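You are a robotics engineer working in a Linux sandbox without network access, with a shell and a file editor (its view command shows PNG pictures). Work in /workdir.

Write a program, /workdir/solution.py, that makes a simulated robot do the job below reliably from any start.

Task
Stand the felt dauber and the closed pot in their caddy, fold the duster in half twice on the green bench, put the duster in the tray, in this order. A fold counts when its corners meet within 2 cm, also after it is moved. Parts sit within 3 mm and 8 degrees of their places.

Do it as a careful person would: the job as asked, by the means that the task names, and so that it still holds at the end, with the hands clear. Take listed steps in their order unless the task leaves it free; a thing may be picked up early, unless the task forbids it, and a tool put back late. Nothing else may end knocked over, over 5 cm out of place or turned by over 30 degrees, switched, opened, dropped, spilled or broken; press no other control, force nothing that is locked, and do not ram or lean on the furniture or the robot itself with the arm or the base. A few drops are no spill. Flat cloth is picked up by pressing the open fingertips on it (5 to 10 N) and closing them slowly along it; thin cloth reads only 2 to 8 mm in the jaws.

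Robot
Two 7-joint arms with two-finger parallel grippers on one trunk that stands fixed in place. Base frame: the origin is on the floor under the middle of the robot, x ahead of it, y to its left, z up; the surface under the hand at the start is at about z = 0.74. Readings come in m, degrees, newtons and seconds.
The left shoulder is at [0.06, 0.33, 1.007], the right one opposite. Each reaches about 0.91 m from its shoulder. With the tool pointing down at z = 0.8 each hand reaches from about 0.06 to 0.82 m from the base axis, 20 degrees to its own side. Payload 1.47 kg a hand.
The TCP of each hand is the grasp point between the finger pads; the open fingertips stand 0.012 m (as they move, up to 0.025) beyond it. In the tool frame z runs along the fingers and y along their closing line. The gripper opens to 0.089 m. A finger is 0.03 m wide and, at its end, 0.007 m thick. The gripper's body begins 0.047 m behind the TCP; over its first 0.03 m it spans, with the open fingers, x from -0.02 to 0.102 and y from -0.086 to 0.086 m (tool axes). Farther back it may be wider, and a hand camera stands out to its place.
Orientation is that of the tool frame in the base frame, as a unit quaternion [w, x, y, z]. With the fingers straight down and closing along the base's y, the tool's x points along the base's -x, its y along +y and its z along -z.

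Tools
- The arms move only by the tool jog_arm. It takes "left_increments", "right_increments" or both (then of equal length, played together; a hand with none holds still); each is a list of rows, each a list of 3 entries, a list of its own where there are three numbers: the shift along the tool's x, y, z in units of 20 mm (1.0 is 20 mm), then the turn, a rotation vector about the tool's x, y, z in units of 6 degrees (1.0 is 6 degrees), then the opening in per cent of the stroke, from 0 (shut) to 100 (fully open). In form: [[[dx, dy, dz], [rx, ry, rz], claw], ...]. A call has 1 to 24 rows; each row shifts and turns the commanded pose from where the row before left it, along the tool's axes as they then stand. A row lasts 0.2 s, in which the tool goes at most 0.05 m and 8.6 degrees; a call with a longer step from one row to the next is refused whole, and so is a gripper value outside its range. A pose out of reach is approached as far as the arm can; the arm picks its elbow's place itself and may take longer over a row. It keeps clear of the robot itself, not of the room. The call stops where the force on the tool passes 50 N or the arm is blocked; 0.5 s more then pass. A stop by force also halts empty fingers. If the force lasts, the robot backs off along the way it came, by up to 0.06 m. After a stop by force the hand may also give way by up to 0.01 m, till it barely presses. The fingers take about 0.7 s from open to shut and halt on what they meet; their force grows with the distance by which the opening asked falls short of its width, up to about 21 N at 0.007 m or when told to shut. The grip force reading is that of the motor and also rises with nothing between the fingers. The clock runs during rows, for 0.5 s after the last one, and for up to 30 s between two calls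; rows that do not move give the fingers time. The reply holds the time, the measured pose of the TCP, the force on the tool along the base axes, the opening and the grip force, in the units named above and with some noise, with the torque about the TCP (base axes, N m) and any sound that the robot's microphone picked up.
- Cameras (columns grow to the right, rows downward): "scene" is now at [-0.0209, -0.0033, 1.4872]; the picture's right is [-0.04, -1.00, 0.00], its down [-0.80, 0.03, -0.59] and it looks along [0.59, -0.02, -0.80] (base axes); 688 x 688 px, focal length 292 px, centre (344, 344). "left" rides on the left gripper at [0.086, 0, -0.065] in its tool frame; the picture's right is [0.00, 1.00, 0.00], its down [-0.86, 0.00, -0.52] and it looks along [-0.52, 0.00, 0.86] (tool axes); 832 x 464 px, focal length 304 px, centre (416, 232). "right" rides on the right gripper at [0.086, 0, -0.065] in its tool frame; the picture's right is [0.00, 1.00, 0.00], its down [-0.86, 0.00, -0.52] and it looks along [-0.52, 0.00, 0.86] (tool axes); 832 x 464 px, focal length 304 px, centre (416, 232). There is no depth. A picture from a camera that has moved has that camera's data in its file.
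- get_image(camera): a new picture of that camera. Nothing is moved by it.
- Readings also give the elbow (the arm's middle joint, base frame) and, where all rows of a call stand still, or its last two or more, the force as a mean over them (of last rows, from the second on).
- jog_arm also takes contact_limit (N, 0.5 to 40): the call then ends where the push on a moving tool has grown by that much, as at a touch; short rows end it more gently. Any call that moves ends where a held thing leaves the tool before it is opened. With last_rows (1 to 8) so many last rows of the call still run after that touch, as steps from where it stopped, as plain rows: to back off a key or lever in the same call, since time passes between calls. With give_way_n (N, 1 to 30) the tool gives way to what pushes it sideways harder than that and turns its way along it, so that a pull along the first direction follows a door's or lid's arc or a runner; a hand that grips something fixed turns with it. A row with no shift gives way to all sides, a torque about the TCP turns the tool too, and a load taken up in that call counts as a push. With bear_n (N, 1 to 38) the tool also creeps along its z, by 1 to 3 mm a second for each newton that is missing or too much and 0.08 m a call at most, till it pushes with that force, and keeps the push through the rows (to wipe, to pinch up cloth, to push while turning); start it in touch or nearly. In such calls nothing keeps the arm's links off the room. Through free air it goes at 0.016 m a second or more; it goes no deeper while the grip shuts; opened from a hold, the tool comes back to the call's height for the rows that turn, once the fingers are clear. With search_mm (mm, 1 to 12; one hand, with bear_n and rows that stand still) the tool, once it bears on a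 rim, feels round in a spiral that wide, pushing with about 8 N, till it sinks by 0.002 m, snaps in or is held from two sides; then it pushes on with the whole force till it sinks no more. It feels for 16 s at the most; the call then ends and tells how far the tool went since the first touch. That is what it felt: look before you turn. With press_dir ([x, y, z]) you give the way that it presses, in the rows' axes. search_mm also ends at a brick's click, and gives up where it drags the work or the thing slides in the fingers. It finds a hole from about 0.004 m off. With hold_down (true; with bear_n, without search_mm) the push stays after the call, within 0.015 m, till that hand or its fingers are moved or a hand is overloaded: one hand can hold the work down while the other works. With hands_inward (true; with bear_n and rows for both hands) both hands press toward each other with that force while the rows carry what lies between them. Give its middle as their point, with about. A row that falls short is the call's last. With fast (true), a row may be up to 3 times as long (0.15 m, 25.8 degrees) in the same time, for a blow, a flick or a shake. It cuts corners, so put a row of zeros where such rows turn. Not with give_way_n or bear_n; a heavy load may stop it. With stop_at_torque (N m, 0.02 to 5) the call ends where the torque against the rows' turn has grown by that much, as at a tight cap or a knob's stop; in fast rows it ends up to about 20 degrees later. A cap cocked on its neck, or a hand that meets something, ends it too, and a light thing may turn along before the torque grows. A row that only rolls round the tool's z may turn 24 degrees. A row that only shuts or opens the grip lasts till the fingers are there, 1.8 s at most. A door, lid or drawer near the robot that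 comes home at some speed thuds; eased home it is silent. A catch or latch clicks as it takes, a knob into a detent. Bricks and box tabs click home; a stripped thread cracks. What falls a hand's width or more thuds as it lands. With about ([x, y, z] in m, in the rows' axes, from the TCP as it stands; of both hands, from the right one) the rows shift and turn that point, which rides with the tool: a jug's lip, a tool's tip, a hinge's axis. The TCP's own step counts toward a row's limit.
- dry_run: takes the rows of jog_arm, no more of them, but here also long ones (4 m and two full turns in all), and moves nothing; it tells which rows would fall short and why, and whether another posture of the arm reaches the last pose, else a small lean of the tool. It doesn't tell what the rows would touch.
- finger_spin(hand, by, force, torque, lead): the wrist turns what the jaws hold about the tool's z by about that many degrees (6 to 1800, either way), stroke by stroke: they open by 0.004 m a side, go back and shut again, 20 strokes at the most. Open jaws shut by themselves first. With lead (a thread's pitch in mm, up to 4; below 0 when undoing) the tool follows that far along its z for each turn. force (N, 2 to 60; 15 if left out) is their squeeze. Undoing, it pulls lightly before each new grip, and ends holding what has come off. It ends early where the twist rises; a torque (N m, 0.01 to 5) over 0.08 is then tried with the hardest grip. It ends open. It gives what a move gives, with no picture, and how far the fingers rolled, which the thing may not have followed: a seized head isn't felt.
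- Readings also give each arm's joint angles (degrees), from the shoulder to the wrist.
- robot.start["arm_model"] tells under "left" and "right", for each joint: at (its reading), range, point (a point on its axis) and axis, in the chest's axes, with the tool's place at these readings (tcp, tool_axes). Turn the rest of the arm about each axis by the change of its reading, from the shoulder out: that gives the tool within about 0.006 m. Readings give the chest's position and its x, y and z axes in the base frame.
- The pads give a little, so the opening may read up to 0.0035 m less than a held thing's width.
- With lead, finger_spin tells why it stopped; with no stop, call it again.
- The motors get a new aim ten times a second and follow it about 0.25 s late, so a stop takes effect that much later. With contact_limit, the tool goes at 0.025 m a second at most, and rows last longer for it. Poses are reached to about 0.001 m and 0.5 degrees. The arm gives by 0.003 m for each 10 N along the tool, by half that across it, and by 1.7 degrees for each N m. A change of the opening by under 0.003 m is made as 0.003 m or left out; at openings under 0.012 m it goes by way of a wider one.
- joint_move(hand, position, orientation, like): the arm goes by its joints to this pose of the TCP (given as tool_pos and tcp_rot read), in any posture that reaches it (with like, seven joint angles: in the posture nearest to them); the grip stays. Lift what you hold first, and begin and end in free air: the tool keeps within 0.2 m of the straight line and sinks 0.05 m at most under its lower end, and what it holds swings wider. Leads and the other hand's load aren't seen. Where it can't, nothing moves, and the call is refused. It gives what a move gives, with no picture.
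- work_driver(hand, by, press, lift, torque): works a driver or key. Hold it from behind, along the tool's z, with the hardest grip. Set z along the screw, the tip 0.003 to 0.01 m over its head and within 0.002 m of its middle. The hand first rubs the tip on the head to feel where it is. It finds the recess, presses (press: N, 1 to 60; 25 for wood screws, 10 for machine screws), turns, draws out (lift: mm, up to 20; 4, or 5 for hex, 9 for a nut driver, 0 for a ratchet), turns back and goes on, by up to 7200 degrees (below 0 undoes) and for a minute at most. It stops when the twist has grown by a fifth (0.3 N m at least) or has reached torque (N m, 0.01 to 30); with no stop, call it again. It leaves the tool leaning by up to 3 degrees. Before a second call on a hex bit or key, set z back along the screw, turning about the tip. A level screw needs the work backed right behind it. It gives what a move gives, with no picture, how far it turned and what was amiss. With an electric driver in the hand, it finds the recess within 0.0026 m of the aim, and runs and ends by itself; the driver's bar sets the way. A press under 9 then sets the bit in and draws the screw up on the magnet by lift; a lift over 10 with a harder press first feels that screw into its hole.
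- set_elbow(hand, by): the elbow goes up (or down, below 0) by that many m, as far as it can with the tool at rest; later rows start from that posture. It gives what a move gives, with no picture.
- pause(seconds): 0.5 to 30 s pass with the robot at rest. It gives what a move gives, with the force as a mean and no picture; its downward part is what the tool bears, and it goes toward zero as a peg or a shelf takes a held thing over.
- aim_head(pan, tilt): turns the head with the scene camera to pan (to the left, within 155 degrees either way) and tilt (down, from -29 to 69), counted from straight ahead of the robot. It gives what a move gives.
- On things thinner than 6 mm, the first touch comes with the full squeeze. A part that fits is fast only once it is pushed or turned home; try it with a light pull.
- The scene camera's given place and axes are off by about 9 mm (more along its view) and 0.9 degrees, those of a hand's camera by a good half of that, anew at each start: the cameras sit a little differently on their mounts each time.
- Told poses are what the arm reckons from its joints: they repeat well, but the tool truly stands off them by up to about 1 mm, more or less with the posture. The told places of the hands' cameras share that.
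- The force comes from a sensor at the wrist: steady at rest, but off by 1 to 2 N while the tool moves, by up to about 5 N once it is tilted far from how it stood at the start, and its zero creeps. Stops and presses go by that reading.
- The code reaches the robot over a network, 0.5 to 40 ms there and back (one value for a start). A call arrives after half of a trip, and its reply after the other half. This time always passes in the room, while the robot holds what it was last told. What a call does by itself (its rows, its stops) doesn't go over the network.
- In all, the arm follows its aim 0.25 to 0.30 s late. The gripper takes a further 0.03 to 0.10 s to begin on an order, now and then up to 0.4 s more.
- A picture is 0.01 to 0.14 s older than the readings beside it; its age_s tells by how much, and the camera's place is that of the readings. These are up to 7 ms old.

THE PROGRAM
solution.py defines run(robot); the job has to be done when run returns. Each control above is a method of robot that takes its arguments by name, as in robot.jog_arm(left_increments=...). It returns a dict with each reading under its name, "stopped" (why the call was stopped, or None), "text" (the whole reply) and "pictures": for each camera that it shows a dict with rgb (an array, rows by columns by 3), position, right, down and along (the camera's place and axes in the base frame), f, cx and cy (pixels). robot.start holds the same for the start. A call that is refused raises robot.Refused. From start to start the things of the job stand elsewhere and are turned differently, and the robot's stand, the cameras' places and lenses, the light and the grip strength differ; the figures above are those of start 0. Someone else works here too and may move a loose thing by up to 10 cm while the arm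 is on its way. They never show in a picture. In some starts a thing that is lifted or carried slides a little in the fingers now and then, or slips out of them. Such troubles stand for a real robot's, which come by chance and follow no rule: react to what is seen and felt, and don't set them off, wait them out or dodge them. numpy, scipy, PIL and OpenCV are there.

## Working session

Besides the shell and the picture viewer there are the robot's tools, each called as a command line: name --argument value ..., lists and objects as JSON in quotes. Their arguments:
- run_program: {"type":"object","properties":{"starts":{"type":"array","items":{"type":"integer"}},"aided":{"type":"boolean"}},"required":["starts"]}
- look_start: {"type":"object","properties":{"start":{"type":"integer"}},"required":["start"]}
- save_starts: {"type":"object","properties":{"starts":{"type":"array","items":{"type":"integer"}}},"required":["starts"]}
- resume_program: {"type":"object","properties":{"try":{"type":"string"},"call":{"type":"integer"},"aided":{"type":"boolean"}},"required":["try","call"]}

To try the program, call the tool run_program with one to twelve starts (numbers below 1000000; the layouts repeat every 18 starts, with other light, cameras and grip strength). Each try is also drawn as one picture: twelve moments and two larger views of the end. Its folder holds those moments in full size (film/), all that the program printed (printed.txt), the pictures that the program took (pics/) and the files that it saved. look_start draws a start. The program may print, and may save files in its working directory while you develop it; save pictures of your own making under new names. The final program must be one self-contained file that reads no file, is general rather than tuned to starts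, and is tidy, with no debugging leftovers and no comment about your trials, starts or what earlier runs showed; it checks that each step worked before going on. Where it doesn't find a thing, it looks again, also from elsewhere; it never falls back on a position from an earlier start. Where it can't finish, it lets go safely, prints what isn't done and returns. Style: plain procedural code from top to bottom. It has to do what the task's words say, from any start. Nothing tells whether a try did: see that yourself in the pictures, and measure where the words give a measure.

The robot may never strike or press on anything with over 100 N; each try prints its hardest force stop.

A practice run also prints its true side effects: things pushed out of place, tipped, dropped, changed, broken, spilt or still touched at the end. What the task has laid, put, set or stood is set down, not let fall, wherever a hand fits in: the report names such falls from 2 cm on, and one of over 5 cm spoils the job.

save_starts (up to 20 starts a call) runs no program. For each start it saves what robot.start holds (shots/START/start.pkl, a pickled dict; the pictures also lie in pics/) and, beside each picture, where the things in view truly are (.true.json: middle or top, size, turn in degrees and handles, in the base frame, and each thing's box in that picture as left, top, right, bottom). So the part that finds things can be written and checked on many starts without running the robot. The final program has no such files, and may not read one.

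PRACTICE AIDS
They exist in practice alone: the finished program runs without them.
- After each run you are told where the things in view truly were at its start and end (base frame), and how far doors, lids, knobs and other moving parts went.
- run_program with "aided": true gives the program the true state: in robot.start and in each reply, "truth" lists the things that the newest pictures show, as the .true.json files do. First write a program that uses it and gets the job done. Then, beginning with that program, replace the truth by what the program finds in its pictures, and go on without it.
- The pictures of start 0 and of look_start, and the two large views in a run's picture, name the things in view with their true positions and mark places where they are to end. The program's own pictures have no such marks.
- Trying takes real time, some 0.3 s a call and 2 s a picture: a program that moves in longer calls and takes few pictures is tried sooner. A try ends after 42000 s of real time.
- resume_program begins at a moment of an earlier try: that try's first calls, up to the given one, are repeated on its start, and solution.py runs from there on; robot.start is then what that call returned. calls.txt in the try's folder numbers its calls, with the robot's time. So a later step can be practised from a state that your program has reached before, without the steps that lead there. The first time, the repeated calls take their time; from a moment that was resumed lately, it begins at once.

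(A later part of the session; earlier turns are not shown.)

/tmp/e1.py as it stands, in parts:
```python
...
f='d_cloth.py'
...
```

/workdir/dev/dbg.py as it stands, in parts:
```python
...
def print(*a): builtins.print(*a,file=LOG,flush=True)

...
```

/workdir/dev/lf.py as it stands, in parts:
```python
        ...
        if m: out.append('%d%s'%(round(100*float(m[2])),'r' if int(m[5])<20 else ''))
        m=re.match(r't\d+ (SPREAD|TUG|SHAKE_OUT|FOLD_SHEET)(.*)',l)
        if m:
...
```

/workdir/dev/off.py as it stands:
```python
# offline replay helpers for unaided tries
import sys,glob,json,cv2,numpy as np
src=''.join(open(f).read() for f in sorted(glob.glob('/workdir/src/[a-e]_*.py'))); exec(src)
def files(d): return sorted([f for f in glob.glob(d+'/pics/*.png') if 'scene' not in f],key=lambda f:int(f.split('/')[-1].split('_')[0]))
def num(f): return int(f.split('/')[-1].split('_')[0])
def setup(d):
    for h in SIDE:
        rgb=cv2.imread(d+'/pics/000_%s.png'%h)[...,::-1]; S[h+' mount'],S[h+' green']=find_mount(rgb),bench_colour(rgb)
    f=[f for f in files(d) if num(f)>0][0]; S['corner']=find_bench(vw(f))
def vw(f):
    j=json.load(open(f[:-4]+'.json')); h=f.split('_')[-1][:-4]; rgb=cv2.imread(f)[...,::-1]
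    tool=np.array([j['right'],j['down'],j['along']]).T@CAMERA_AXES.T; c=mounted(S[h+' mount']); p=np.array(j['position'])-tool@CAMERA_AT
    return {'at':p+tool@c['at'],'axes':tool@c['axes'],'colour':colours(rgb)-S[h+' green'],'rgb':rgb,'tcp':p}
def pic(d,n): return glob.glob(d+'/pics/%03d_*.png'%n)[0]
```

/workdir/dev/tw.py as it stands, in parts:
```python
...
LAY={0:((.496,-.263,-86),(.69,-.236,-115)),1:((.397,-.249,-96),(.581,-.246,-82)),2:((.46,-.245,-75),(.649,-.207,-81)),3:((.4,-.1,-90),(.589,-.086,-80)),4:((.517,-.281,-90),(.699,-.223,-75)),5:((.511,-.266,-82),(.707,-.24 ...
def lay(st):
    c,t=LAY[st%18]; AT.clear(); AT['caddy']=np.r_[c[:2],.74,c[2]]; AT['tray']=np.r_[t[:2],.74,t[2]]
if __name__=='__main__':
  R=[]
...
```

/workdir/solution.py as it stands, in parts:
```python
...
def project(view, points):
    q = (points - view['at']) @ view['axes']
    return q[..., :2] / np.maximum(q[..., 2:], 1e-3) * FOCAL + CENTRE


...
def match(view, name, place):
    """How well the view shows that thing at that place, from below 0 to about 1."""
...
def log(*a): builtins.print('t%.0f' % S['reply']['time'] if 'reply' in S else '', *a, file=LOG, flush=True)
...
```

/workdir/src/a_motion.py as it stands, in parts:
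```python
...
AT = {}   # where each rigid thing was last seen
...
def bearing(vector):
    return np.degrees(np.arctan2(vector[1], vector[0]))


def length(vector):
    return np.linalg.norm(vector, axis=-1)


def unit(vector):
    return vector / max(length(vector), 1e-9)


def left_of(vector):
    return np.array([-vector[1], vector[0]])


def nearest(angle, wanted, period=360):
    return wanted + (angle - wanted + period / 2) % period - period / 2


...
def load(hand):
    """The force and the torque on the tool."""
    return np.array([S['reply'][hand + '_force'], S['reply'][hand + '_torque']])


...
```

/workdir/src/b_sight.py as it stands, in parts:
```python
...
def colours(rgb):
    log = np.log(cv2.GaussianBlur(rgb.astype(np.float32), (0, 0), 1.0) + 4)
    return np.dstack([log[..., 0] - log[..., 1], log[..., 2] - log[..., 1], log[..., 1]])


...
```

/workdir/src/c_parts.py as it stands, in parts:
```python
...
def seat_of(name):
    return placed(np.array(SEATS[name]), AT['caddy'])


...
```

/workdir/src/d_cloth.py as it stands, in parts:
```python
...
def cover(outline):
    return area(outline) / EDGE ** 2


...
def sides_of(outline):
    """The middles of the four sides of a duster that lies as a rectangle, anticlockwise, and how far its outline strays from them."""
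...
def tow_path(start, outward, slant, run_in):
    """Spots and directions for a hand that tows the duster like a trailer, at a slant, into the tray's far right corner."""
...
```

View /workdir/dev/v.jpg

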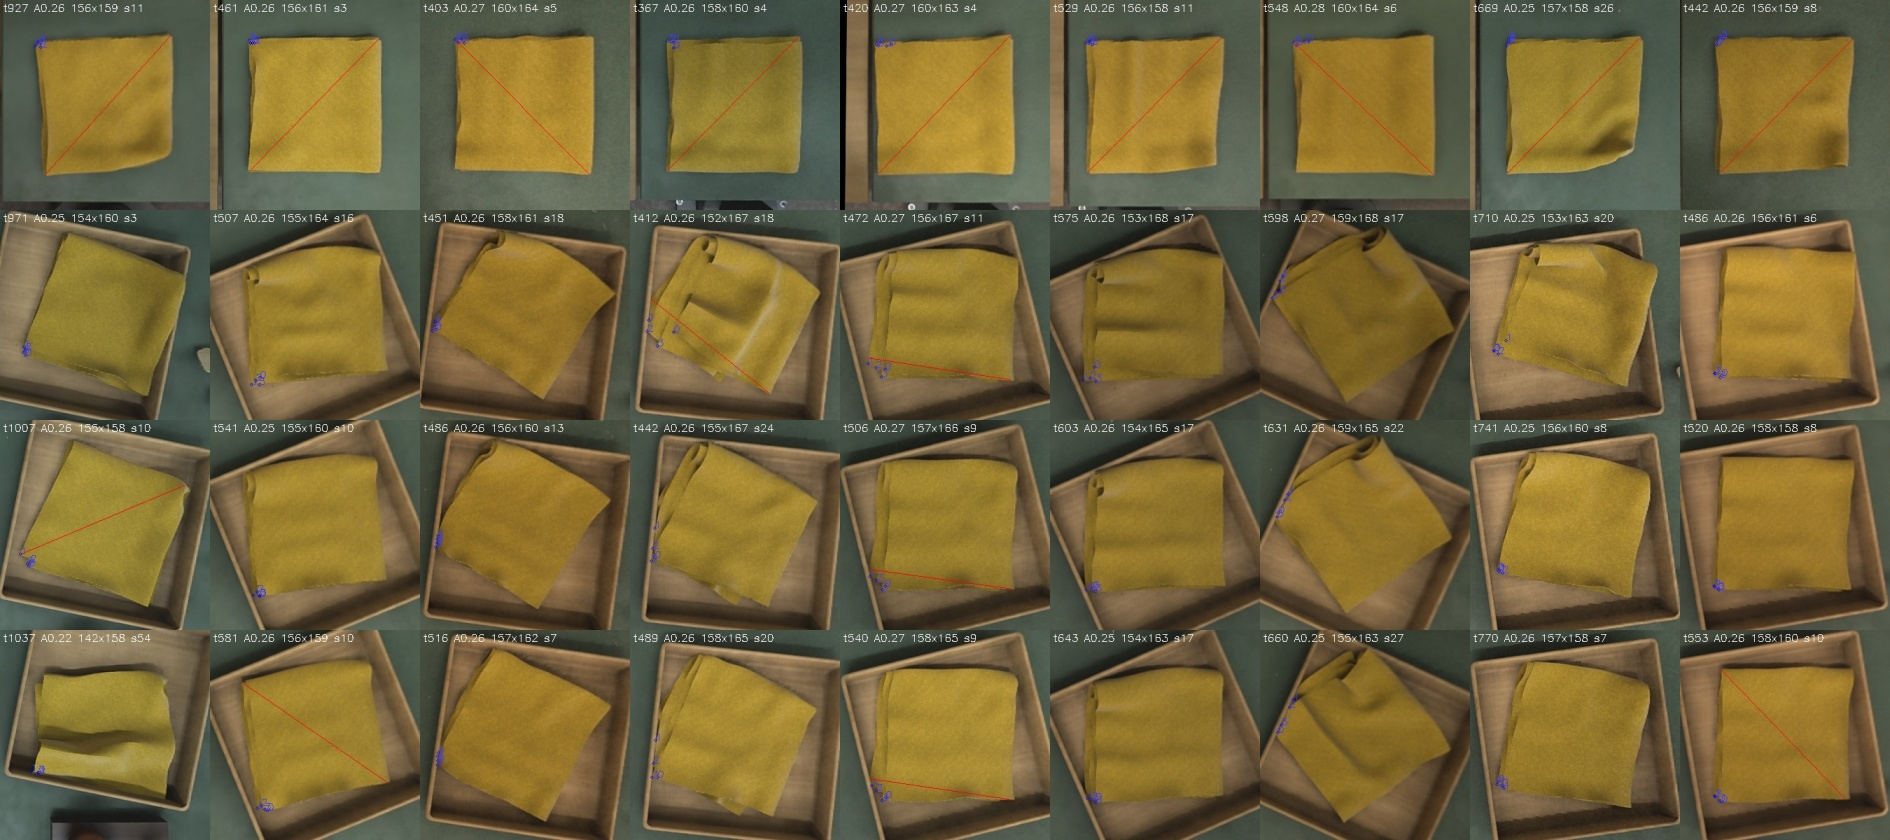

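```bash
cd /workdir; for f in $(ls -d runs/*/ | awk -F'[/_]' '!s[$2]++' | sort -t/ -k2 -n); do [ -f $f/solution.py ] && awk -v r=$(basename $f | cut -d_ -f1) '/^def (lift_in|lay_in_tray|draw_in|take_|carry_in|put_in|tow|to_tray|centre_up|comb|hoist|pinch_layers|square_up|even)/{n=$2; getline; sub(/\(.*/,"",n); print r, n, substr($0,8,135)}' $f/solution.py; done | awk '{k=$0; sub(/^[0-9]+ /,"",k)} !s[k]++' | tail -42
```

```text
046 take_pair b = by_hand(a, b)
054 to_tray dles = sides_of(outline)[0]
061 draw_in Takes the folded duster by its last crease and draws it low over the rim, so that its layers stay together."""
061 lay_in_tray Brings the folded duster into the tray. True if it is seen to lie there, still folded."""
063 draw_in Takes the folded duster by its last crease and draws it low over the rim, so that its layers stay together. True if it was taken."""
071 lay_in_tray Brings the folded duster into the tray. True if it is seen to lie there with its corners together."""
079 draw_in e, inward = side_facing(outline, S['crease'])
085 put_in  ia), (b, ib) = (side_facing(outline, w) for w in (S['crease'], -left_of(S['crease'])))
087 draw_in Takes the folded duster by its closed corner, where all layers hang together, and draws it low over the rim."""
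093 lift_in ard = -unit(side_facing(outline, S['crease'])[1] + side_facing(outline, -left_of(S['crease']))[1])
098 lift_in ard = unit(side_facing(outline, S['crease'])[1] + side_facing(outline, -left_of(S['crease']))[1])
126 draw_in Takes the folded duster by its closed corner, where all layers hang together, and draws it over the rim, last crease first.
127 comb Brushes the top layer away from a crease, along the open side beside it, from these depths behind the open side opposite."""
134 lift_in addle('right', end - back * way, way, opening); snap('right', 'over')
135 centre_up Slides the folded duster to the tray's middle under two level fingertips."""
135 lift_in Takes the folded duster by its last crease, lets it hang, and lays it down from one of the tray's walls toward the other."""
137 lay_in_tray Lays the folded duster into the tray, again if it lands badly. True if it is seen to lie there with its corners together."""
138 lift_in e, inward = side_facing(outline, S['crease']); gap=P['depth']+0.004
146 lift_in e, inward = side_facing(outline, S['crease']); gap=P['depth']+P['out']; g=P['sq']
151 pinch_layers Pinches folded cloth. Gathers some more where the fingers have only its outer layer, or where a flat crest props them apart."""
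151 pinch_layers G'] = []; r = _pl(hands, f); log('LAYERS', '>'.join(S['G']), '=', *['%.1f' % (1000 * width(h)) for h in hands]); return r
153 lift_in ner,outward=closed_corner(outline); spot=corner-P['d']*outward
154 lift_in right'
160 pinch_layers Pinches folded cloth. True if the first hand has the inner layers too, and no flat crest props any fingers apart.
160 lift_in Takes the folded duster by its last crease, lets it hang, and lays it across the tray. True if it was let go there."""
162 pinch_layers Pinches folded cloth, anew where a flat crest props the fingers apart. True if the first hand has the inner layers too."""
162 lay_in_tray Lays the folded duster into the tray, again if it misses. True if it is seen to lie there with its corners together."""
163 take_crease urn straddle('right', edge + 0.016 * inward, inward, 0.036) and pinch_layers(['right'], 4)
163 take_crease urn pinch_edge('right', edge, inward, 0.038, 0.0085) if S['v'] else _tc(edge, inward)
169 lift_in Takes all layers at the folded duster's open side, lets it hang, and lays it across the tray. True if it was let go there."""
169 lay_in_tray Lays the folded duster into the tray. True if it is seen to lie there with its corners together."""
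171 lay_in_tray lifted'] = 1
175 tow_path Spots and directions for a hand that tows the duster from start to goal, so that it follows on a smooth curve and ends in line with way
175 draw_in Takes the folded duster by its last crease and tows it low over the rim into the tray. True if it was let go there."""
177 draw_in e, inward = side_facing(outline, S['crease']); middle = sides_of(outline)[0].mean(0)
179 tow_path Spots and directions for a hand that tows the duster like a trailer, so that it ends in the tray and points this way."""
179 draw_in Takes the folded duster by its closed corner, where all layers hang together, and tows it low over the rim into the tray."""
182 tow_path Spots and directions for a hand that tows the duster like a trailer into one of the tray's two farther corners."""
183 tow_path Spots and directions for a hand that tows the duster like a trailer, at a slant, into the tray's far right corner."""
183 take_corner Grips the folded duster by its closed corner, anew where the jaws hold too few layers. The way it points, or None."""
183 draw_in Tows the duster, which is held by the corner that points outward, low over the rim into the tray and lets go."""
185 lay_in_tray lifted'] = 1; S['order'] = np.argsort(np.array(TRUE['duster']['own_corners'])[:, 2]); S['n'] = 5
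```

```bash
cd /workdir/runs; for d in 17[5-9]_* 18[012]_*; do [ -f $d/log.txt ] && grep -q DRAW_IN $d/log.txt && { s=${d#*start}; s=${s%%_*}; echo -n "${d%%_*}:L$((s%18)) "; awk '/ T .*gap/{match($0,/gap [0-9,]+/); g=substr($0,RSTART+4,RLENGTH-4); if(p){printf "%s>%s(%s) ", b, g, e; p=0}} /EDGE/{e=$2" "$3; sub(/EDGE/,"",e); sub(/ .*>/,":",e)} /DRAW_IN/{b=g;p=1}' $d/log.txt; echo -n "| "; }; done
```

```text
175:L7 7>37(29:3.0) | 176:L7 7>26(29:9.5) | 179:L7 7>22(50:5.3) | 180:L7 7>6(50:5.7) | 181:L6 30>13(50:3.2) | 181:L7 | 181:L8 10>9(50:6.5) | 181:L9 11>8(50:2.8) | 181:L10 22>32(50:3.0) | 181:L12 8>36(50:2.3) | 181:L13 14>12(50:5.5) | 181:L16 10>9(50:3.2) | 181:L1 21>20(50:5.6) | 182:L3 16>23(50:3.5) | 182:L4 29>42(50:3.2) | 182:L5 27>32(50:3.6) | 182:L7 9>10(50:3.4) | 182:L8 8>13(50:2.4) | 182:L10 22>43(50:2.6) | 182:L11 11>36(50:2.4) | 182:L12 10>53(50:2.5) | 182:L17 8>30(50:2.3) | 
```

```bash
cd /workdir/dev; cat > tw4.py <<'E'
from tw import *
R=pickle.load(open('tw.pkl','rb'))
def old(path):
    spots, ways = path
    room = min(length(spots - 0.068 * ways - seat_of(name)[:2]).min() for name in ('pot', 'dauber'))
    askew = abs(nearest(bearing(ways.T) - AT['tray'][3] - 45, 0, 90))
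    return np.interp([-0.1, -0.05, 0], -length(spots - spots[-1]), askew).mean() + 1000 * max(0.13 - room, 0)
for L in sorted(range(18),key=lambda L:LAY[L][1][2]):
    rs=[r for r in R if r['st']%18==L]
    if not rs: continue
    r=rs[0]; lay(L); a=min(((s,ri) for s in (35,40,45) for ri in np.arange(0.06,0.27,0.02)),key=lambda a:old(tow_path(r['c']-0.05*r['w'],r['w'],*a))); sp,wy=tow_path(r['c']-0.05*r['w'],r['w'],*a)
    print('L%d yaw%d s%d r%.2f room%.0f'%(L,LAY[L][1][2],*a,1000*length(sp-0.068*wy-seat_of('pot')[:2]).min()),' '.join('%.0f>%.0f(%.0f,%.0f)a%.0f'%(length(r['e0']),length(r['e1']),*(r['e1']-r['e0']),bearing(r['w1'])-LAY[L][1][2]) for r in rs))
E
python3 tw4.py; ls ../runs/185_start339/film | head -20; grep -nE "EDGE50|DRAW_IN" ../runs/185_start339/log.txt
```

```text
L0 yaw-115 s45 r0.26 room170 7>8(3,2)a51 12>12(-2,5)a28 6>10(4,-1)a35
L13 yaw-108 s45 r0.26 room177 24>28(-3,3)a43
L9 yaw-101 s40 r0.26 room133 6>6(2,4)a29
L15 yaw-96 s45 r0.26 room144 13>29(5,17)a38
L6 yaw-94 s35 r0.22 room125 16>11(6,11)a35 23>21(9,9)a28
L7 yaw-93 s35 r0.26 room153 14>18(-4,-6)a27 13>18(4,-2)a37 19>19(0,-5)a34
L12 yaw-93 s35 r0.26 room136 6>13(5,-5)a28
L10 yaw-88 s35 r0.26 room134 14>15(27,-10)a37
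L8 yaw-83 s35 r0.26 room138 10>6(-4,1)a38
L1 yaw-82 s35 r0.08 room132 7>10(11,-11)a30 26>25(16,-29)a39 4>13(16,-2)a34
L2 yaw-81 s40 r0.26 room131 9>23(14,4)a31 15>15(0,3)a29 9>17(6,-5)a32
L3 yaw-80 s35 r0.16 room130 12>13(-2,0)a28
L16 yaw-76 s35 r0.24 room130 5>21(20,-13)a34 4>30(29,1)a34 23>22(4,6)a41
L4 yaw-75 s35 r0.26 room140 3>15(-0,-14)a26
L5 yaw-70 s35 r0.12 room131 6>5(1,2)a26
L11 yaw-68 s40 r0.06 room129 3>12(9,-12)a39
L17 yaw-66 s35 r0.08 room130 10>28(-5,19)a44 16>22(28,-15)a36 6>9(2,-2)a29
00_0s.png
01_27s.png
02_51s.png
03_74s.png
04_97s.png
05_125s.png
06_168s.png
07_213s.png
08_267s.png
09_339s.png
10_425s.png
11_507s.png
74:t391 EDGE50 2.8>2.8
75:t407 DRAW_IN  
```

```bash
cd /workdir/dev; for s in 344 346; do grep -vE "find|seated|pick|carry|insert|STOW| gather" ../runs/185_start$s/log.txt | sed -E 's/^t[0-9]+ +//; s/STOP jog_arm stopped in row//; s/; the commanded.*//' | tr '\n' ' ' | cut -c1-1500; echo; done; python3 - <<'E'
import pickle,cv2,numpy as np,glob
T=[]
for st in (344,346,333):
    im=cv2.imread('/workdir/runs/185_start%d/dbg.jpg'%st); n=len(pickle.load(open('/workdir/runs/185_start%d/data.pkl'%st,'rb')))
    T+=[cv2.resize(im[k//6*300:k//6*300+300,k%6*300:k%6*300+300],(200,200),interpolation=cv2.INTER_AREA) for k in range(min(n,18))]; T+=[T[0]*0]*(-len(T)%9)
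cv2.imwrite('v.jpg',np.vstack([np.hstack(T[i:i+9]) for i in range(0,len(T),9)]))
E
```

```text
bench (298 321) (300 320) patch (478 105) (298 321) T A0.28 123x209 s79  pinch True [7.6, 5.6] span 253 [3.2, 2.0] SPREAD   T A0.63 219x276 s149  pinch True [2.0, 2.0] span 288 [2.0, 2.0] SPREAD   T A0.82 248x306 s141  TUG   T A0.84 264x304 s159  TUG   T A0.98 308x311 s39  TUG   T A0.98 309x310 s28  pinch True [2.0, 2.0] span 268 [2.0, 2.0] SPREAD   T A0.80 254x308 s28  TUG   T A0.90 283x306 s158  TUG   T A1.00 308x316 s28  TUG   T A1.00 307x318 s24  pinch True [2.0, 5.6] span 265 [2.0, 2.0] SPREAD  OVER T A0.83 256x316 s54  pinch True [4.0, 2.0] span 269 [2.0, 2.0] SPREAD   T A0.81 251x312 s127  TUG   

bench (348 269) (350 270) patch (528 89) (348 269) T A0.27 130x201 s75  pinch True [5.6, 6.4] span 174 [2.0, 2.5] SPREAD   T A0.56 191x253 s152  pinch True [2.0, 2.0] span 284 [2.0, 2.0] SPREAD   T A0.71 227x296 s164  pinch True [2.0, 2.0] span 274 [2.0, 2.0] SPREAD   REFUSED joint_move it found no way there; nothing moved NOSWING right [0.42, -0.56, 1.06, -150.0, 0.0, 0.0, 100.0] T A0.80 249x310 s45  TUG   T A0.88 275x307 s159  TUG   T A1.01 310x315 s41  TUG   T A1.01 311x315 s40  pinch True [2.0, 2.0] span 253 [2.0, 2.0] SPREAD   T A0.87 266x315 s22  TUG   T A1.02 312x315 s21  TUG   T A1.02 313x316 s23  TUG   T A1.02 313x316 s36  pinch True [4.8, 2.0] span 276 [2.0, 2.0] SPREAD  OVER T A0.77 235x313 s19  pinch True [2.5, 2.0] span 261 [2.0, 2.0] SPREAD   
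```

View /workdir/dev/v.jpg

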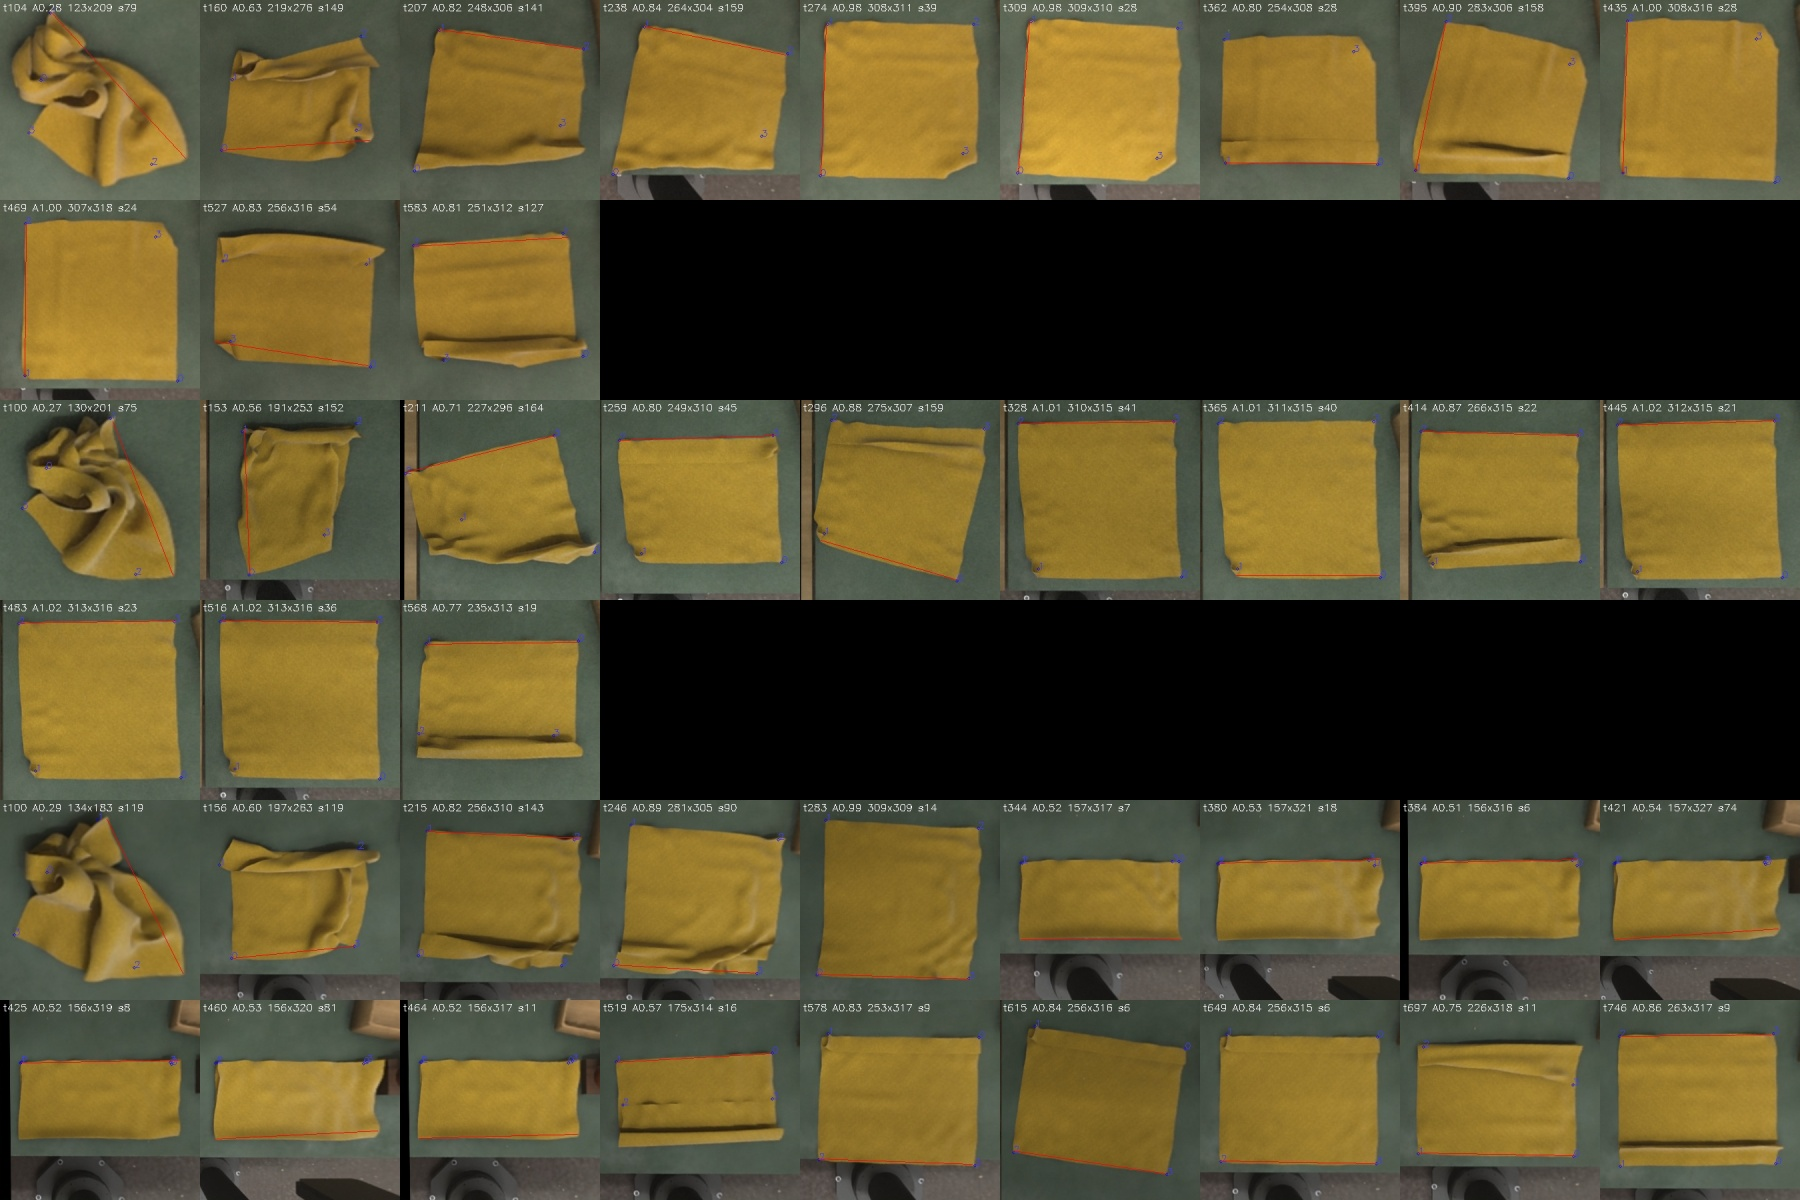

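```bash
cd /workdir/dev; cat > da.py <<'E'
import off; from off import *
T=[]
for d,p in (('185_start347',(0.464,-0.381,0.751)),('184_start327',None)):
    d='/workdir/runs/'+d; setup(d); F=[f for f in files(d) if num(f)>20]
    if p is None: p=(0.40,-0.15,0.76)
    V=sorted([(length(vw(f)['at']-p),f) for f in F])[:12:2]
    for _,f in V:
        v=vw(f); u=project(v,np.array(p)); r=303*0.09/length(v['at']-p)
        t=cv2.resize(cv2.getRectSubPix(np.ascontiguousarray(v['rgb'][...,::-1]),(int(2*r),int(2*r)),tuple(map(float,u))),(280,280)); cv2.putText(t,f.split('/')[-1],(2,14),0,0.5,(255,255,0),1); T.append(t)
cv2.imwrite('v.jpg',np.vstack([np.hstack(T[:6]),np.hstack(T[6:])]))
E
python3 da.py; grep -n "lying" ../runs/183_start306/solution.py ../runs/182_start290/solution.py ../runs/100_*/solution.py | cut -c1-260 | head; sed -n 18,30p ../runs/185_start347/calls.txt | tr '\n' ';'; grep -h "carry .* False" ../runs/*/log.txt | awk '{print $4,$NF}' | sort | uniq -c | tr '\n' ';'; grep -l "carry .* False" ../runs/*/log.txt | sed 's/.*start//; s/[_/].*//' | sort -nu | tr '\n' ' '; grep -h "STOW .* False" ../runs/*/log.txt | awk '{print $3}' | sort | uniq -c
```

```text
../runs/182_start290/solution.py:251:          'lying dauber': (DAUBER[:, [2, 1, 0]] + [-0.027, 0, 0.011], PALE, 0.024, 360),
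../runs/182_start290/solution.py:1232:TN = {'dauber': 'felt dauber', 'lying dauber': 'felt dauber', 'pot': 'turned pot', 'lid': 'turned lid'}
../runs/100_start92/solution.py:250:          'lying dauber': (DAUBER[:, [2, 1, 0]] + [-0.027, 0, 0.011], PALE, 0.024, 360),
../runs/100_start92/solution.py:1209:TN = {'dauber': 'felt dauber', 'lying dauber': 'felt dauber', 'pot': 'turned pot', 'lid': 'turned lid'}
18 29.0 s jog_arm;19 32.2 s jog_arm;20 33.6 s jog_arm;21 34.5 s jog_arm;22 35.5 s jog_arm;23 36.5 s jog_arm;24 36.5 s get_image;25 37.8 s jog_arm;26 39.6 s jog_arm;27 39.6 s get_image;28 40.9 s jog_arm;29 42.8 s jog_arm;30 42.9 s get_image;      1 dauber 0;      1 dauber 116;      1 dauber 124;      1 dauber 14;     15 pot 0;      1 pot 25;      2 pot 30;18 19 25 40 56 83 98 108 127 132 181 187 203 246 270 274 275 292 294 300 347       6 dauber
      5 lid
      6 pot
```

View /workdir/dev/v.jpg

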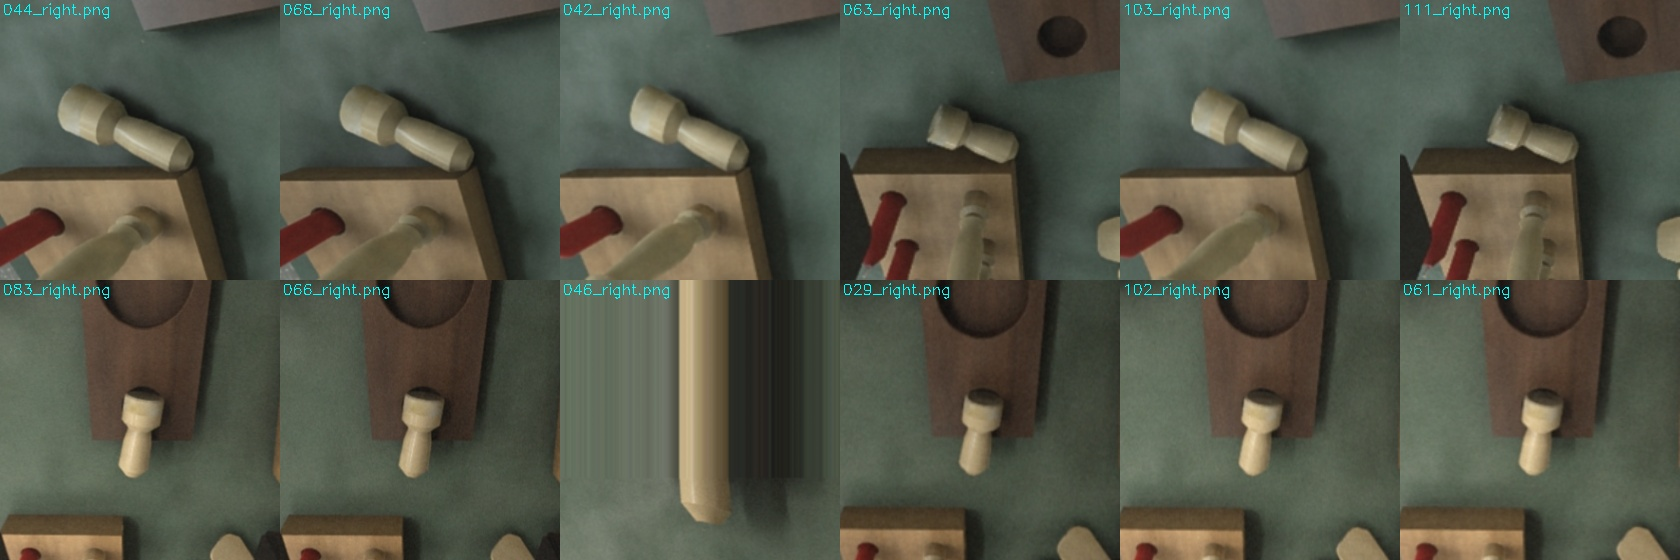

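```bash
cd /workdir/dev; cat > br.py <<'E'
import glob,re,pickle,numpy as np
def ear(D):
    C=np.array(D['truth']['own_corners']); best=None
    for k in range(4):
        a,b,c=C[k-1,:2],C[k-2,:2],C[k-3,:2]; q=abs(np.linalg.norm(a-b)-.312)+abs(np.linalg.norm(c-b)-.312)+abs(np.linalg.norm(a-c)-.441)
        if best is None or q<best[0]: best=(q,np.linalg.norm(a+c-b-C[k,:2]),C[k,2]-.74,k)
    return 'c%d %.0f z%.0f'%(best[3],1000*best[1],1000*best[2])
for f in sorted(glob.glob('/workdir/runs/1[0-8]?_*/log.txt')):
    src=open(f[:-7]+'solution.py').read()
    if 'def brush' not in src: continue
    k=-1; prev=None; hits=[]
    for l in open(f):
        m=re.match(r't(\d+) T A([\d.]+)',l)
        if m:
            k+=1
            if prev and float(m.group(2))>0.85 and prev[1]>0.85 and int(m.group(1))-prev[0]>10: hits.append(k)
            prev=(int(m.group(1)),float(m.group(2)))
        elif re.search('SPREAD|TUG|SHAKE|FOLD',l): prev=None
    if hits:
        D=pickle.load(open(f[:-7]+'data.pkl','rb'))
        try: print(f.split('/')[3],' | '.join('%s > %s'%(ear(D[k-1]),ear(D[k])) for k in hits))
        except Exception as e: pass
E
python3 br.py | cut -c1-260 | tail -30
```

```text
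116_start109 c3 44 z1 > c3 62 z2 | c3 62 z2 > c3 76 z1
131_start145 c1 29 z19 > c1 17 z21
137_start154 c3 23 z18 > c3 32 z19
137_start168 c3 31 z15 > c3 23 z15
147_start177 c3 31 z20 > c3 24 z22
147_start180 c1 23 z18 > c1 21 z18Traceback (most recent call last):
  File "/workdir/dev/br.py", line 20, in <module>
    D=pickle.load(open(f[:-7]+'data.pkl','rb'))
                  ~~~~^^^^^^^^^^^^^^^^^^^^^^^^
FileNotFoundError: [Errno 2] No such file or directory: '/workdir/runs/162_start240/data.pkl'
```

```bash
cd /workdir/dev; sed -i "s/    if hits:/    if hits and glob.glob(f[:-7]+'data.pkl'):/" br.py; python3 br.py | cut -c1-260 | tail -n +7; cat > br2.py <<'E'
exec(open('br.py').read().split('for f in sorted')[0])
for f in sorted(glob.glob('/workdir/runs/1[3-8]?_*/data.pkl')):
    L=open(f[:-8]+'log.txt').read()
    if 'OVER' not in L: continue
    D=pickle.load(open(f,'rb')); k=-1; op=''; out=[]
    if not D[0]['truth']: continue
    for l in L.split('\n'):
        m=re.match(r't(\d+) T A([\d.]+)',l)
        if m:
            k+=1; out.append(op+(('[%s]'%ear(D[k])) if float(m.group(2))>0.95 else '')); op='b'
        elif m:=re.search('OVER|TUG|SHAKE|FOLD',l) or re.search('SPREAD',l):
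            op={'OVER':'O','TUG':'t','SHAKE':'H','FOLD':'F','SPREAD':'S'}[m.group(0)]
            if op=='F': out.append('F'); break
    if 'O' in ''.join(out): print(f.split('/')[3],''.join(out)[:230])
E
python3 br2.py
```

```text
181_start280 c3 2 z15 > c1 5 z20
182_start298 c1 3 z1 > c3 5 z15
131_start142 SSt[c3 77 z1]t[c3 78 z1]t[c3 75 z1]St[c3 69 z1]t[c3 69 z1]t[c3 69 z1]OtttSt[c3 16 z28]F
131_start145 SStt[c1 51 z1]t[c1 48 z1]Stt[c1 43 z1]t[c1 43 z1]OtStttStttSSStt[c1 29 z19]t[c1 29 z19]b[c1 17 z21]Stt[c1 20 z21]
137_start154 SStt[c3 60 z5]t[c3 62 z3]St[c3 27 z1]t[c3 37 z1]t[c3 34 z1]OtSt[c3 27 z18]t[c3 24 z18]t[c3 23 z18]b[c3 32 z19]St[c3 27 z19]t[c3 27 z19]t[c3 27 z19]StSSSt[c3 27 z22]t[c3 22 z22]t[c3 25 z22]
137_start168 SSSSSt[c3 22 z1]t[c3 23 z1]t[c3 23 z1]StSt[c3 19 z1]t[c3 24 z1]t[c3 25 z1]OtSt[c3 33 z15]t[c3 28 z15]t[c3 31 z15]b[c3 23 z15]F
147_start172 SSStttStSt[c3 3 z1]t[c1 3 z1]t[c1 4 z1]OSt[c3 4 z1]F
147_start177 SStt[c3 73 z1]t[c3 66 z5]St[c3 51 z7]t[c3 47 z6]t[c3 50 z6]OtSt[c3 26 z20]t[c3 29 z20]t[c3 31 z20]b[c3 24 z22]F
149_start184 SStSt[c1 39 z23]t[c1 36 z24]t[c1 33 z24]Stt[c1 25 z23]t[c1 24 z23]OSt[c1 3 z1]F
160_start211 SSSt[c2 29 z3]t[c2 23 z2]t[c2 26 z4]StStt[c2 33 z2]t[c2 27 z3]OtS
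161_start227 SSStt[c3 19 z1]t[c3 19 z1]St[c3 19 z1]t[c3 24 z1]t[c3 27 z1]OtSt
163_start254 Stt[c1 48 z4]t[c1 22 z1]St[c3 22 z1]t[c1 17 z1]t[c1 21 z1]OtSt[c1 23 z24]F
163_start260 SStt[c0 23 z1]t[c0 26 z1]Stt[c0 10 z1]t[c0 14 z1]OtSSttt
171_start262 SSStSSStttSSSHSSStt[c1 27 z1]t[c1 23 z1]OS
181_start274 SSSSt[c1 62 z23]t[c1 56 z15]t[c1 60 z14]St[c1 60 z9]t[c1 62 z7]t[c1 62 z7]OtttStttSt[c1 14 z1]t[c1 28 z1]t[c1 25 z1]
181_start276 SStt[c1 33 z1]t[c1 22 z1]Stt[c1 26 z1]t[c1 26 z1]OtStSSt[c1 12 z13]F
181_start279 SStttStt[c3 48 z27]t[c3 29 z22]OtttSSt[c3 30 z1]t[c3 8 z1]F
181_start280 SSttt[c2 90 z1]Stt[c3 27 z0]t[c3 23 z0]OtSt[c1 2 z20]t[c1 3 z20]t[c3 2 z15]b[c1 5 z20]F
181_start281 SSStSStt[c3 11 z1]t[c3 8 z1]StStt[c3 9 z1]t[c3 6 z1]OtSt[c3 2 z10]F
182_start290 SSSStt[c3 53 z1]t[c3 56 z1]Stt[c1 2 z12]t[c3 3 z1]OSt[c1 5 z1]F
182_start294 SStStt[c0 40 z1]t[c0 39 z1]St[c3 54 z2]t[c3 66 z2]t[c3 66 z2]Ot
182_start302 SStt[c0 19 z1]t[c0 22 z1]SSStStttO
185_start343 StStStOSt[c2 11 z4]F
185_start344 SStt[c3 45 z5]t[c3 46 z4]Stt[c3 49 z4]t[c3 48 z4]OS
185_start346 SSStt[c1 33 z23]t[c1 32 z23]St[c1 31 z23]t[c1 27 z23]t[c1 29 z23]O
```

```bash
cd /workdir/dev; cat > br3.py <<'E'
import off; from off import *
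import pickle,re
rows=[]; clean=[]
for f in sorted(glob.glob('/workdir/runs/*/data.pkl')):
    if int(f.split('/')[3][:3])<70: continue
    try: L=open(f[:-8]+'log.txt').read()
    except: continue
    if 'FOLD_SHEET' not in L: continue
    k=-1; hits=[]
    for l in L.split('\n'):
        if re.match(r't\d+ +(T|trace) A',l): k+=1
        if 'FOLD_SHEET' in l: hits.append(k)
    try: D=pickle.load(open(f,'rb'))
    except: continue
    for k in hits:
        if k<0 or k+1>=len(D) or not D[k]['truth']: continue
        o=D[k]['outline']
        if cover(o)<0.9 or cover(D[k+1]['outline'])>0.7: continue
        C=np.array(D[k]['truth']['own_corners']); C2=np.array(D[k+1]['truth']['own_corners']); m=sides_of(o)[0]; N=m+np.roll(m,1,0)-m.mean(0)
        offs=[length(N-c[:2]).min() for c in C]; i=int(np.argmax([np.hypot(a,c[2]-.74) for a,c in zip(offs,C)])); j=np.argsort(length(C2-C2[i]))[1]
        E=[np.array(d['truth']['own_corners']) for d in D[k+2:k+5] if d['truth'] and cover(d['outline'])<0.32]
        g=[round(1000*max(length(e-c).max() for c in e)) for e in E]
        if np.hypot(offs[i],C[i,2]-.74)<0.019: clean.append(1000*length(C2[i]-C2[j])); continue
        rows.append(('up' if C[i,2]>.749 else 'dn',('far' if C[i,0]>m.mean(0)[0] else 'near')+('L' if C[i,1]>m.mean(0)[1] else 'R'),'%s %.0f z%.0f >%.0f z%.0f/%.0f %s'%(f.split('/')[3].replace('start','')[:8],1000*offs[i],1000*C[i,2]-740,1000*length(C2[i]-C2[j]),1000*C2[i,2]-740,1000*C2[j,2]-740,g)))
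for r in sorted(rows): print(*r)
print(len(clean),np.percentile(clean,[50,90]).round())
E
timeout 550 python3 br3.py
```

```text
dn farL 073_67 20 z6 >19 z1/20 [10, 10, 10]
dn farL 101_109 31 z1 >39 z8/11 [46, 50, 50]
dn farL 147_181 29 z1 >4 z1/1 [56, 54, 54]
dn farR 101_124 29 z1 >20 z2/1 [29, 29, 29]
dn nearL 087_90 34 z1 >5 z1/2 [20, 11, 13]
dn nearL 160_218 26 z1 >7 z1/5 [16, 19, 42]
dn nearR 087_93 29 z1 >28 z2/1 [25, 12, 12]
dn nearR 101_112 29 z1 >4 z1/3 [17, 13, 16]
up farL 087_94 13 z24 >47 z1/1 [52, 53, 52]
up farL 118_133 15 z24 >28 z1/1 [64, 29, 28]
up farL 118_134 11 z21 >21 z11/3 [105, 11, 12]
up farL 131_141 16 z12 >31 z1/1 [77, 51, 51]
up farL 149_188 15 z27 >32 z29/2 [74]
up farL 163_254 22 z24 >23 z19/1 [50, 52, 16]
up farL 181_276 15 z13 >27 z1/4 [34, 30, 13]
up farR 071_62 22 z16 >18 z16/1 [18, 17, 13]
up farR 131_142 18 z28 >34 z30/1 [78, 30, 34]
up farR 137_156 15 z14 >10 z13/5 [21]
up farR 147_172 15 z16 >19 z20/1 [47, 60, 74]
up farR 147_177 26 z22 >26 z23/5 [34]
up farR 147_178 23 z25 >15 z28/16 []
up farR 149_190 17 z19 >24 z21/3 [83]
up farR 161_237 13 z15 >15 z16/2 []
up farR 171_271 16 z11 >14 z11/1 [21, 14, 175]
up farR 181_280 14 z20 >19 z21/5 [30, 23, 22]
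up farR 182_300 15 z13 >11 z12/1 [19, 21, 10]
up nearL 071_55 28 z23 >43 z1/1 [43, 31, 32]
up nearL 101_112 15 z18 >17 z1/15 [154]
up nearL 101_117 32 z15 >36 z1/27 [46, 33, 33]
up nearL 118_130 12 z24 >46 z1/1 [96, 50, 60]
up nearL 118_137 12 z18 >17 z1/17 [48, 23, 22]
up nearL 137_156 12 z17 >9 z1/3 [27, 17]
up nearL 137_168 17 z15 >22 z1/4 [24, 26, 26]
up nearR 147_182 13 z19 >23 z20/1 [78]
up nearR 163_251 15 z18 >18 z15/5 [19, 10]
up nearR 182_293 14 z14 >12 z1/2 [44, 27, 32]
167 [ 7. 13.]
```

```bash
cd /workdir/dev; python3 - <<'E'
s=open('br3.py').read()
s=s.replace("        rows.append(('up'","""        d=(C[j]-C[i])[:2]; xl=abs(d[1])>abs(d[0]); bot=(d[1]<0) if xl else (d[0]>0); lft=C2[i,1]>C2[:,1].mean(); lay='L%d%s'%({(1,1):1,(0,1):2,(0,0):3,(1,0):4}[int(bot),int(lft)],'x' if xl else 'y')+('' if C2[i,0]>D[k+1]['outline'][:,0].mean() else '?')
        rows.append(('up'""").replace("else 'dn',(","else 'dn',lay,(")
open('br3.py','w').write(s)
E
timeout 550 python3 br3.py
```

```text
dn L1x farL 073_67 20 z6 >19 z1/20 [10, 10, 10]
dn L1x farL 101_109 31 z1 >39 z8/11 [46, 50, 50]
dn L1y nearL 087_90 34 z1 >5 z1/2 [20, 11, 13]
dn L2x farR 101_124 29 z1 >20 z2/1 [29, 29, 29]
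dn L2y farL 147_181 29 z1 >4 z1/1 [56, 54, 54]
dn L3x nearR 087_93 29 z1 >28 z2/1 [25, 12, 12]
dn L4x nearL 160_218 26 z1 >7 z1/5 [16, 19, 42]
dn L4y nearR 101_112 29 z1 >4 z1/3 [17, 13, 16]
up L1x farL 087_94 13 z24 >47 z1/1 [52, 53, 52]
up L1x farL 118_133 15 z24 >28 z1/1 [64, 29, 28]
up L1x farL 131_141 16 z12 >31 z1/1 [77, 51, 51]
up L1x farL 181_276 15 z13 >27 z1/4 [34, 30, 13]
up L1y nearL 101_112 15 z18 >17 z1/15 [154]
up L2x farR 131_142 18 z28 >34 z30/1 [78, 30, 34]
up L2x farR 137_156 15 z14 >10 z13/5 [21]
up L2x farR 147_172 15 z16 >19 z20/1 [47, 60, 74]
up L2x farR 147_177 26 z22 >26 z23/5 [34]
up L2x farR 147_178 23 z25 >15 z28/16 []
up L2x farR 149_190 17 z19 >24 z21/3 [83]
up L2x farR 161_237 13 z15 >15 z16/2 []
up L2x farR 171_271 16 z11 >14 z11/1 [21, 14, 175]
up L2x farR 181_280 14 z20 >19 z21/5 [30, 23, 22]
up L2x farR 182_300 15 z13 >11 z12/1 [19, 21, 10]
up L2y farL 118_134 11 z21 >21 z11/3 [105, 11, 12]
up L2y farL 149_188 15 z27 >32 z29/2 [74]
up L2y farL 163_254 22 z24 >23 z19/1 [50, 52, 16]
up L3x nearR 147_182 13 z19 >23 z20/1 [78]
up L3x nearR 163_251 15 z18 >18 z15/5 [19, 10]
up L3y farR 071_62 22 z16 >18 z16/1 [18, 17, 13]
up L4x nearL 071_55 28 z23 >43 z1/1 [43, 31, 32]
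up L4x nearL 101_117 32 z15 >36 z1/27 [46, 33, 33]
up L4x nearL 118_130 12 z24 >46 z1/1 [96, 50, 60]
up L4x nearL 118_137 12 z18 >17 z1/17 [48, 23, 22]
up L4x nearL 137_156 12 z17 >9 z1/3 [27, 17]
up L4x nearL 137_168 17 z15 >22 z1/4 [24, 26, 26]
up L4y nearR 182_293 14 z14 >12 z1/2 [44, 27, 32]
167 [ 7. 13.]
```

```bash
cd /workdir/dev; cat > ed.py <<'E'
import off; from off import *
import pickle,re
from multiprocessing import Pool
def one(f):
    out=[]
    try: D=pickle.load(open(f,'rb'))
    except: return out
    for k,d in enumerate(D):
        o=d['outline']
        if not d['truth'] or cover(o)<0.95: continue
        m=sides_of(o)[0]
        if length(m[:2]-m[2:]).min()<0.298: continue
        C=np.array(d['truth']['own_corners']); col=colours(d['rgb'])-d['green']['left']
        for c in m+np.roll(m,1,0)-m.mean(0):
            w=unit(c-m.mean(0)); sh=(c-o)@w; t=C[np.argmin(length(C[:,:2]-c))]
            dep,asd=np.mgrid[-0.015:0.065:0.001,-0.04:0.04:0.001]; sp=c-dep[...,None]*w+asd[...,None]*left_of(w); px=project(d['view'],np.dstack([sp,0*dep+.742])).astype(np.float32)
            out.append(dict(f=f.split('/')[3],k=k,blunt=np.ptp(o[sh<sh.min()+0.006]@left_of(w)),miss=sh.min(),off=length(t[:2]-c),z=t[2]-.741,rgb=cv2.remap(d['rgb'],px,None,1),col=cv2.remap(col.astype(np.float32),px,None,1),o=np.c_[sh,(o-c)@left_of(w)][sh<0.08]))
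    return out
if __name__=='__main__':
    F=[f for f in sorted(glob.glob('/workdir/runs/*/data.pkl')) if int(f.split('/')[3][:3])>=100 and f.split('/')[3].count('_')==1]
    R=sum(Pool(4).map(one,F),[]); pickle.dump(R,open('ed.pkl','wb')); print(len(R))
    G=[[r for r in R if r['z']>0.01],[r for r in R if r['z']<0.007 and r['off']>0.016],[r for r in R if np.hypot(r['z'],r['off'])<0.012]]; print(list(map(len,G)))
    T=[]
    for g,n in zip(G,(60,60,20)):
        for i in np.linspace(0,len(g)-1,n).astype(int):
            r=g[i]; t=cv2.resize(r['rgb'][...,::-1],(92,92)); cv2.putText(t,'%.0f z%.0f'%(1000*r['off'],1000*r['z']),(2,88),0,0.4,(255,255,255),1); T.append(t)
    cv2.imwrite('v.jpg',np.vstack([np.hstack(T[i:i+20]) for i in range(0,len(T),20)]))
E
timeout 550 python3 ed.py
```

```text
1988
[206, 230, 1473]
```

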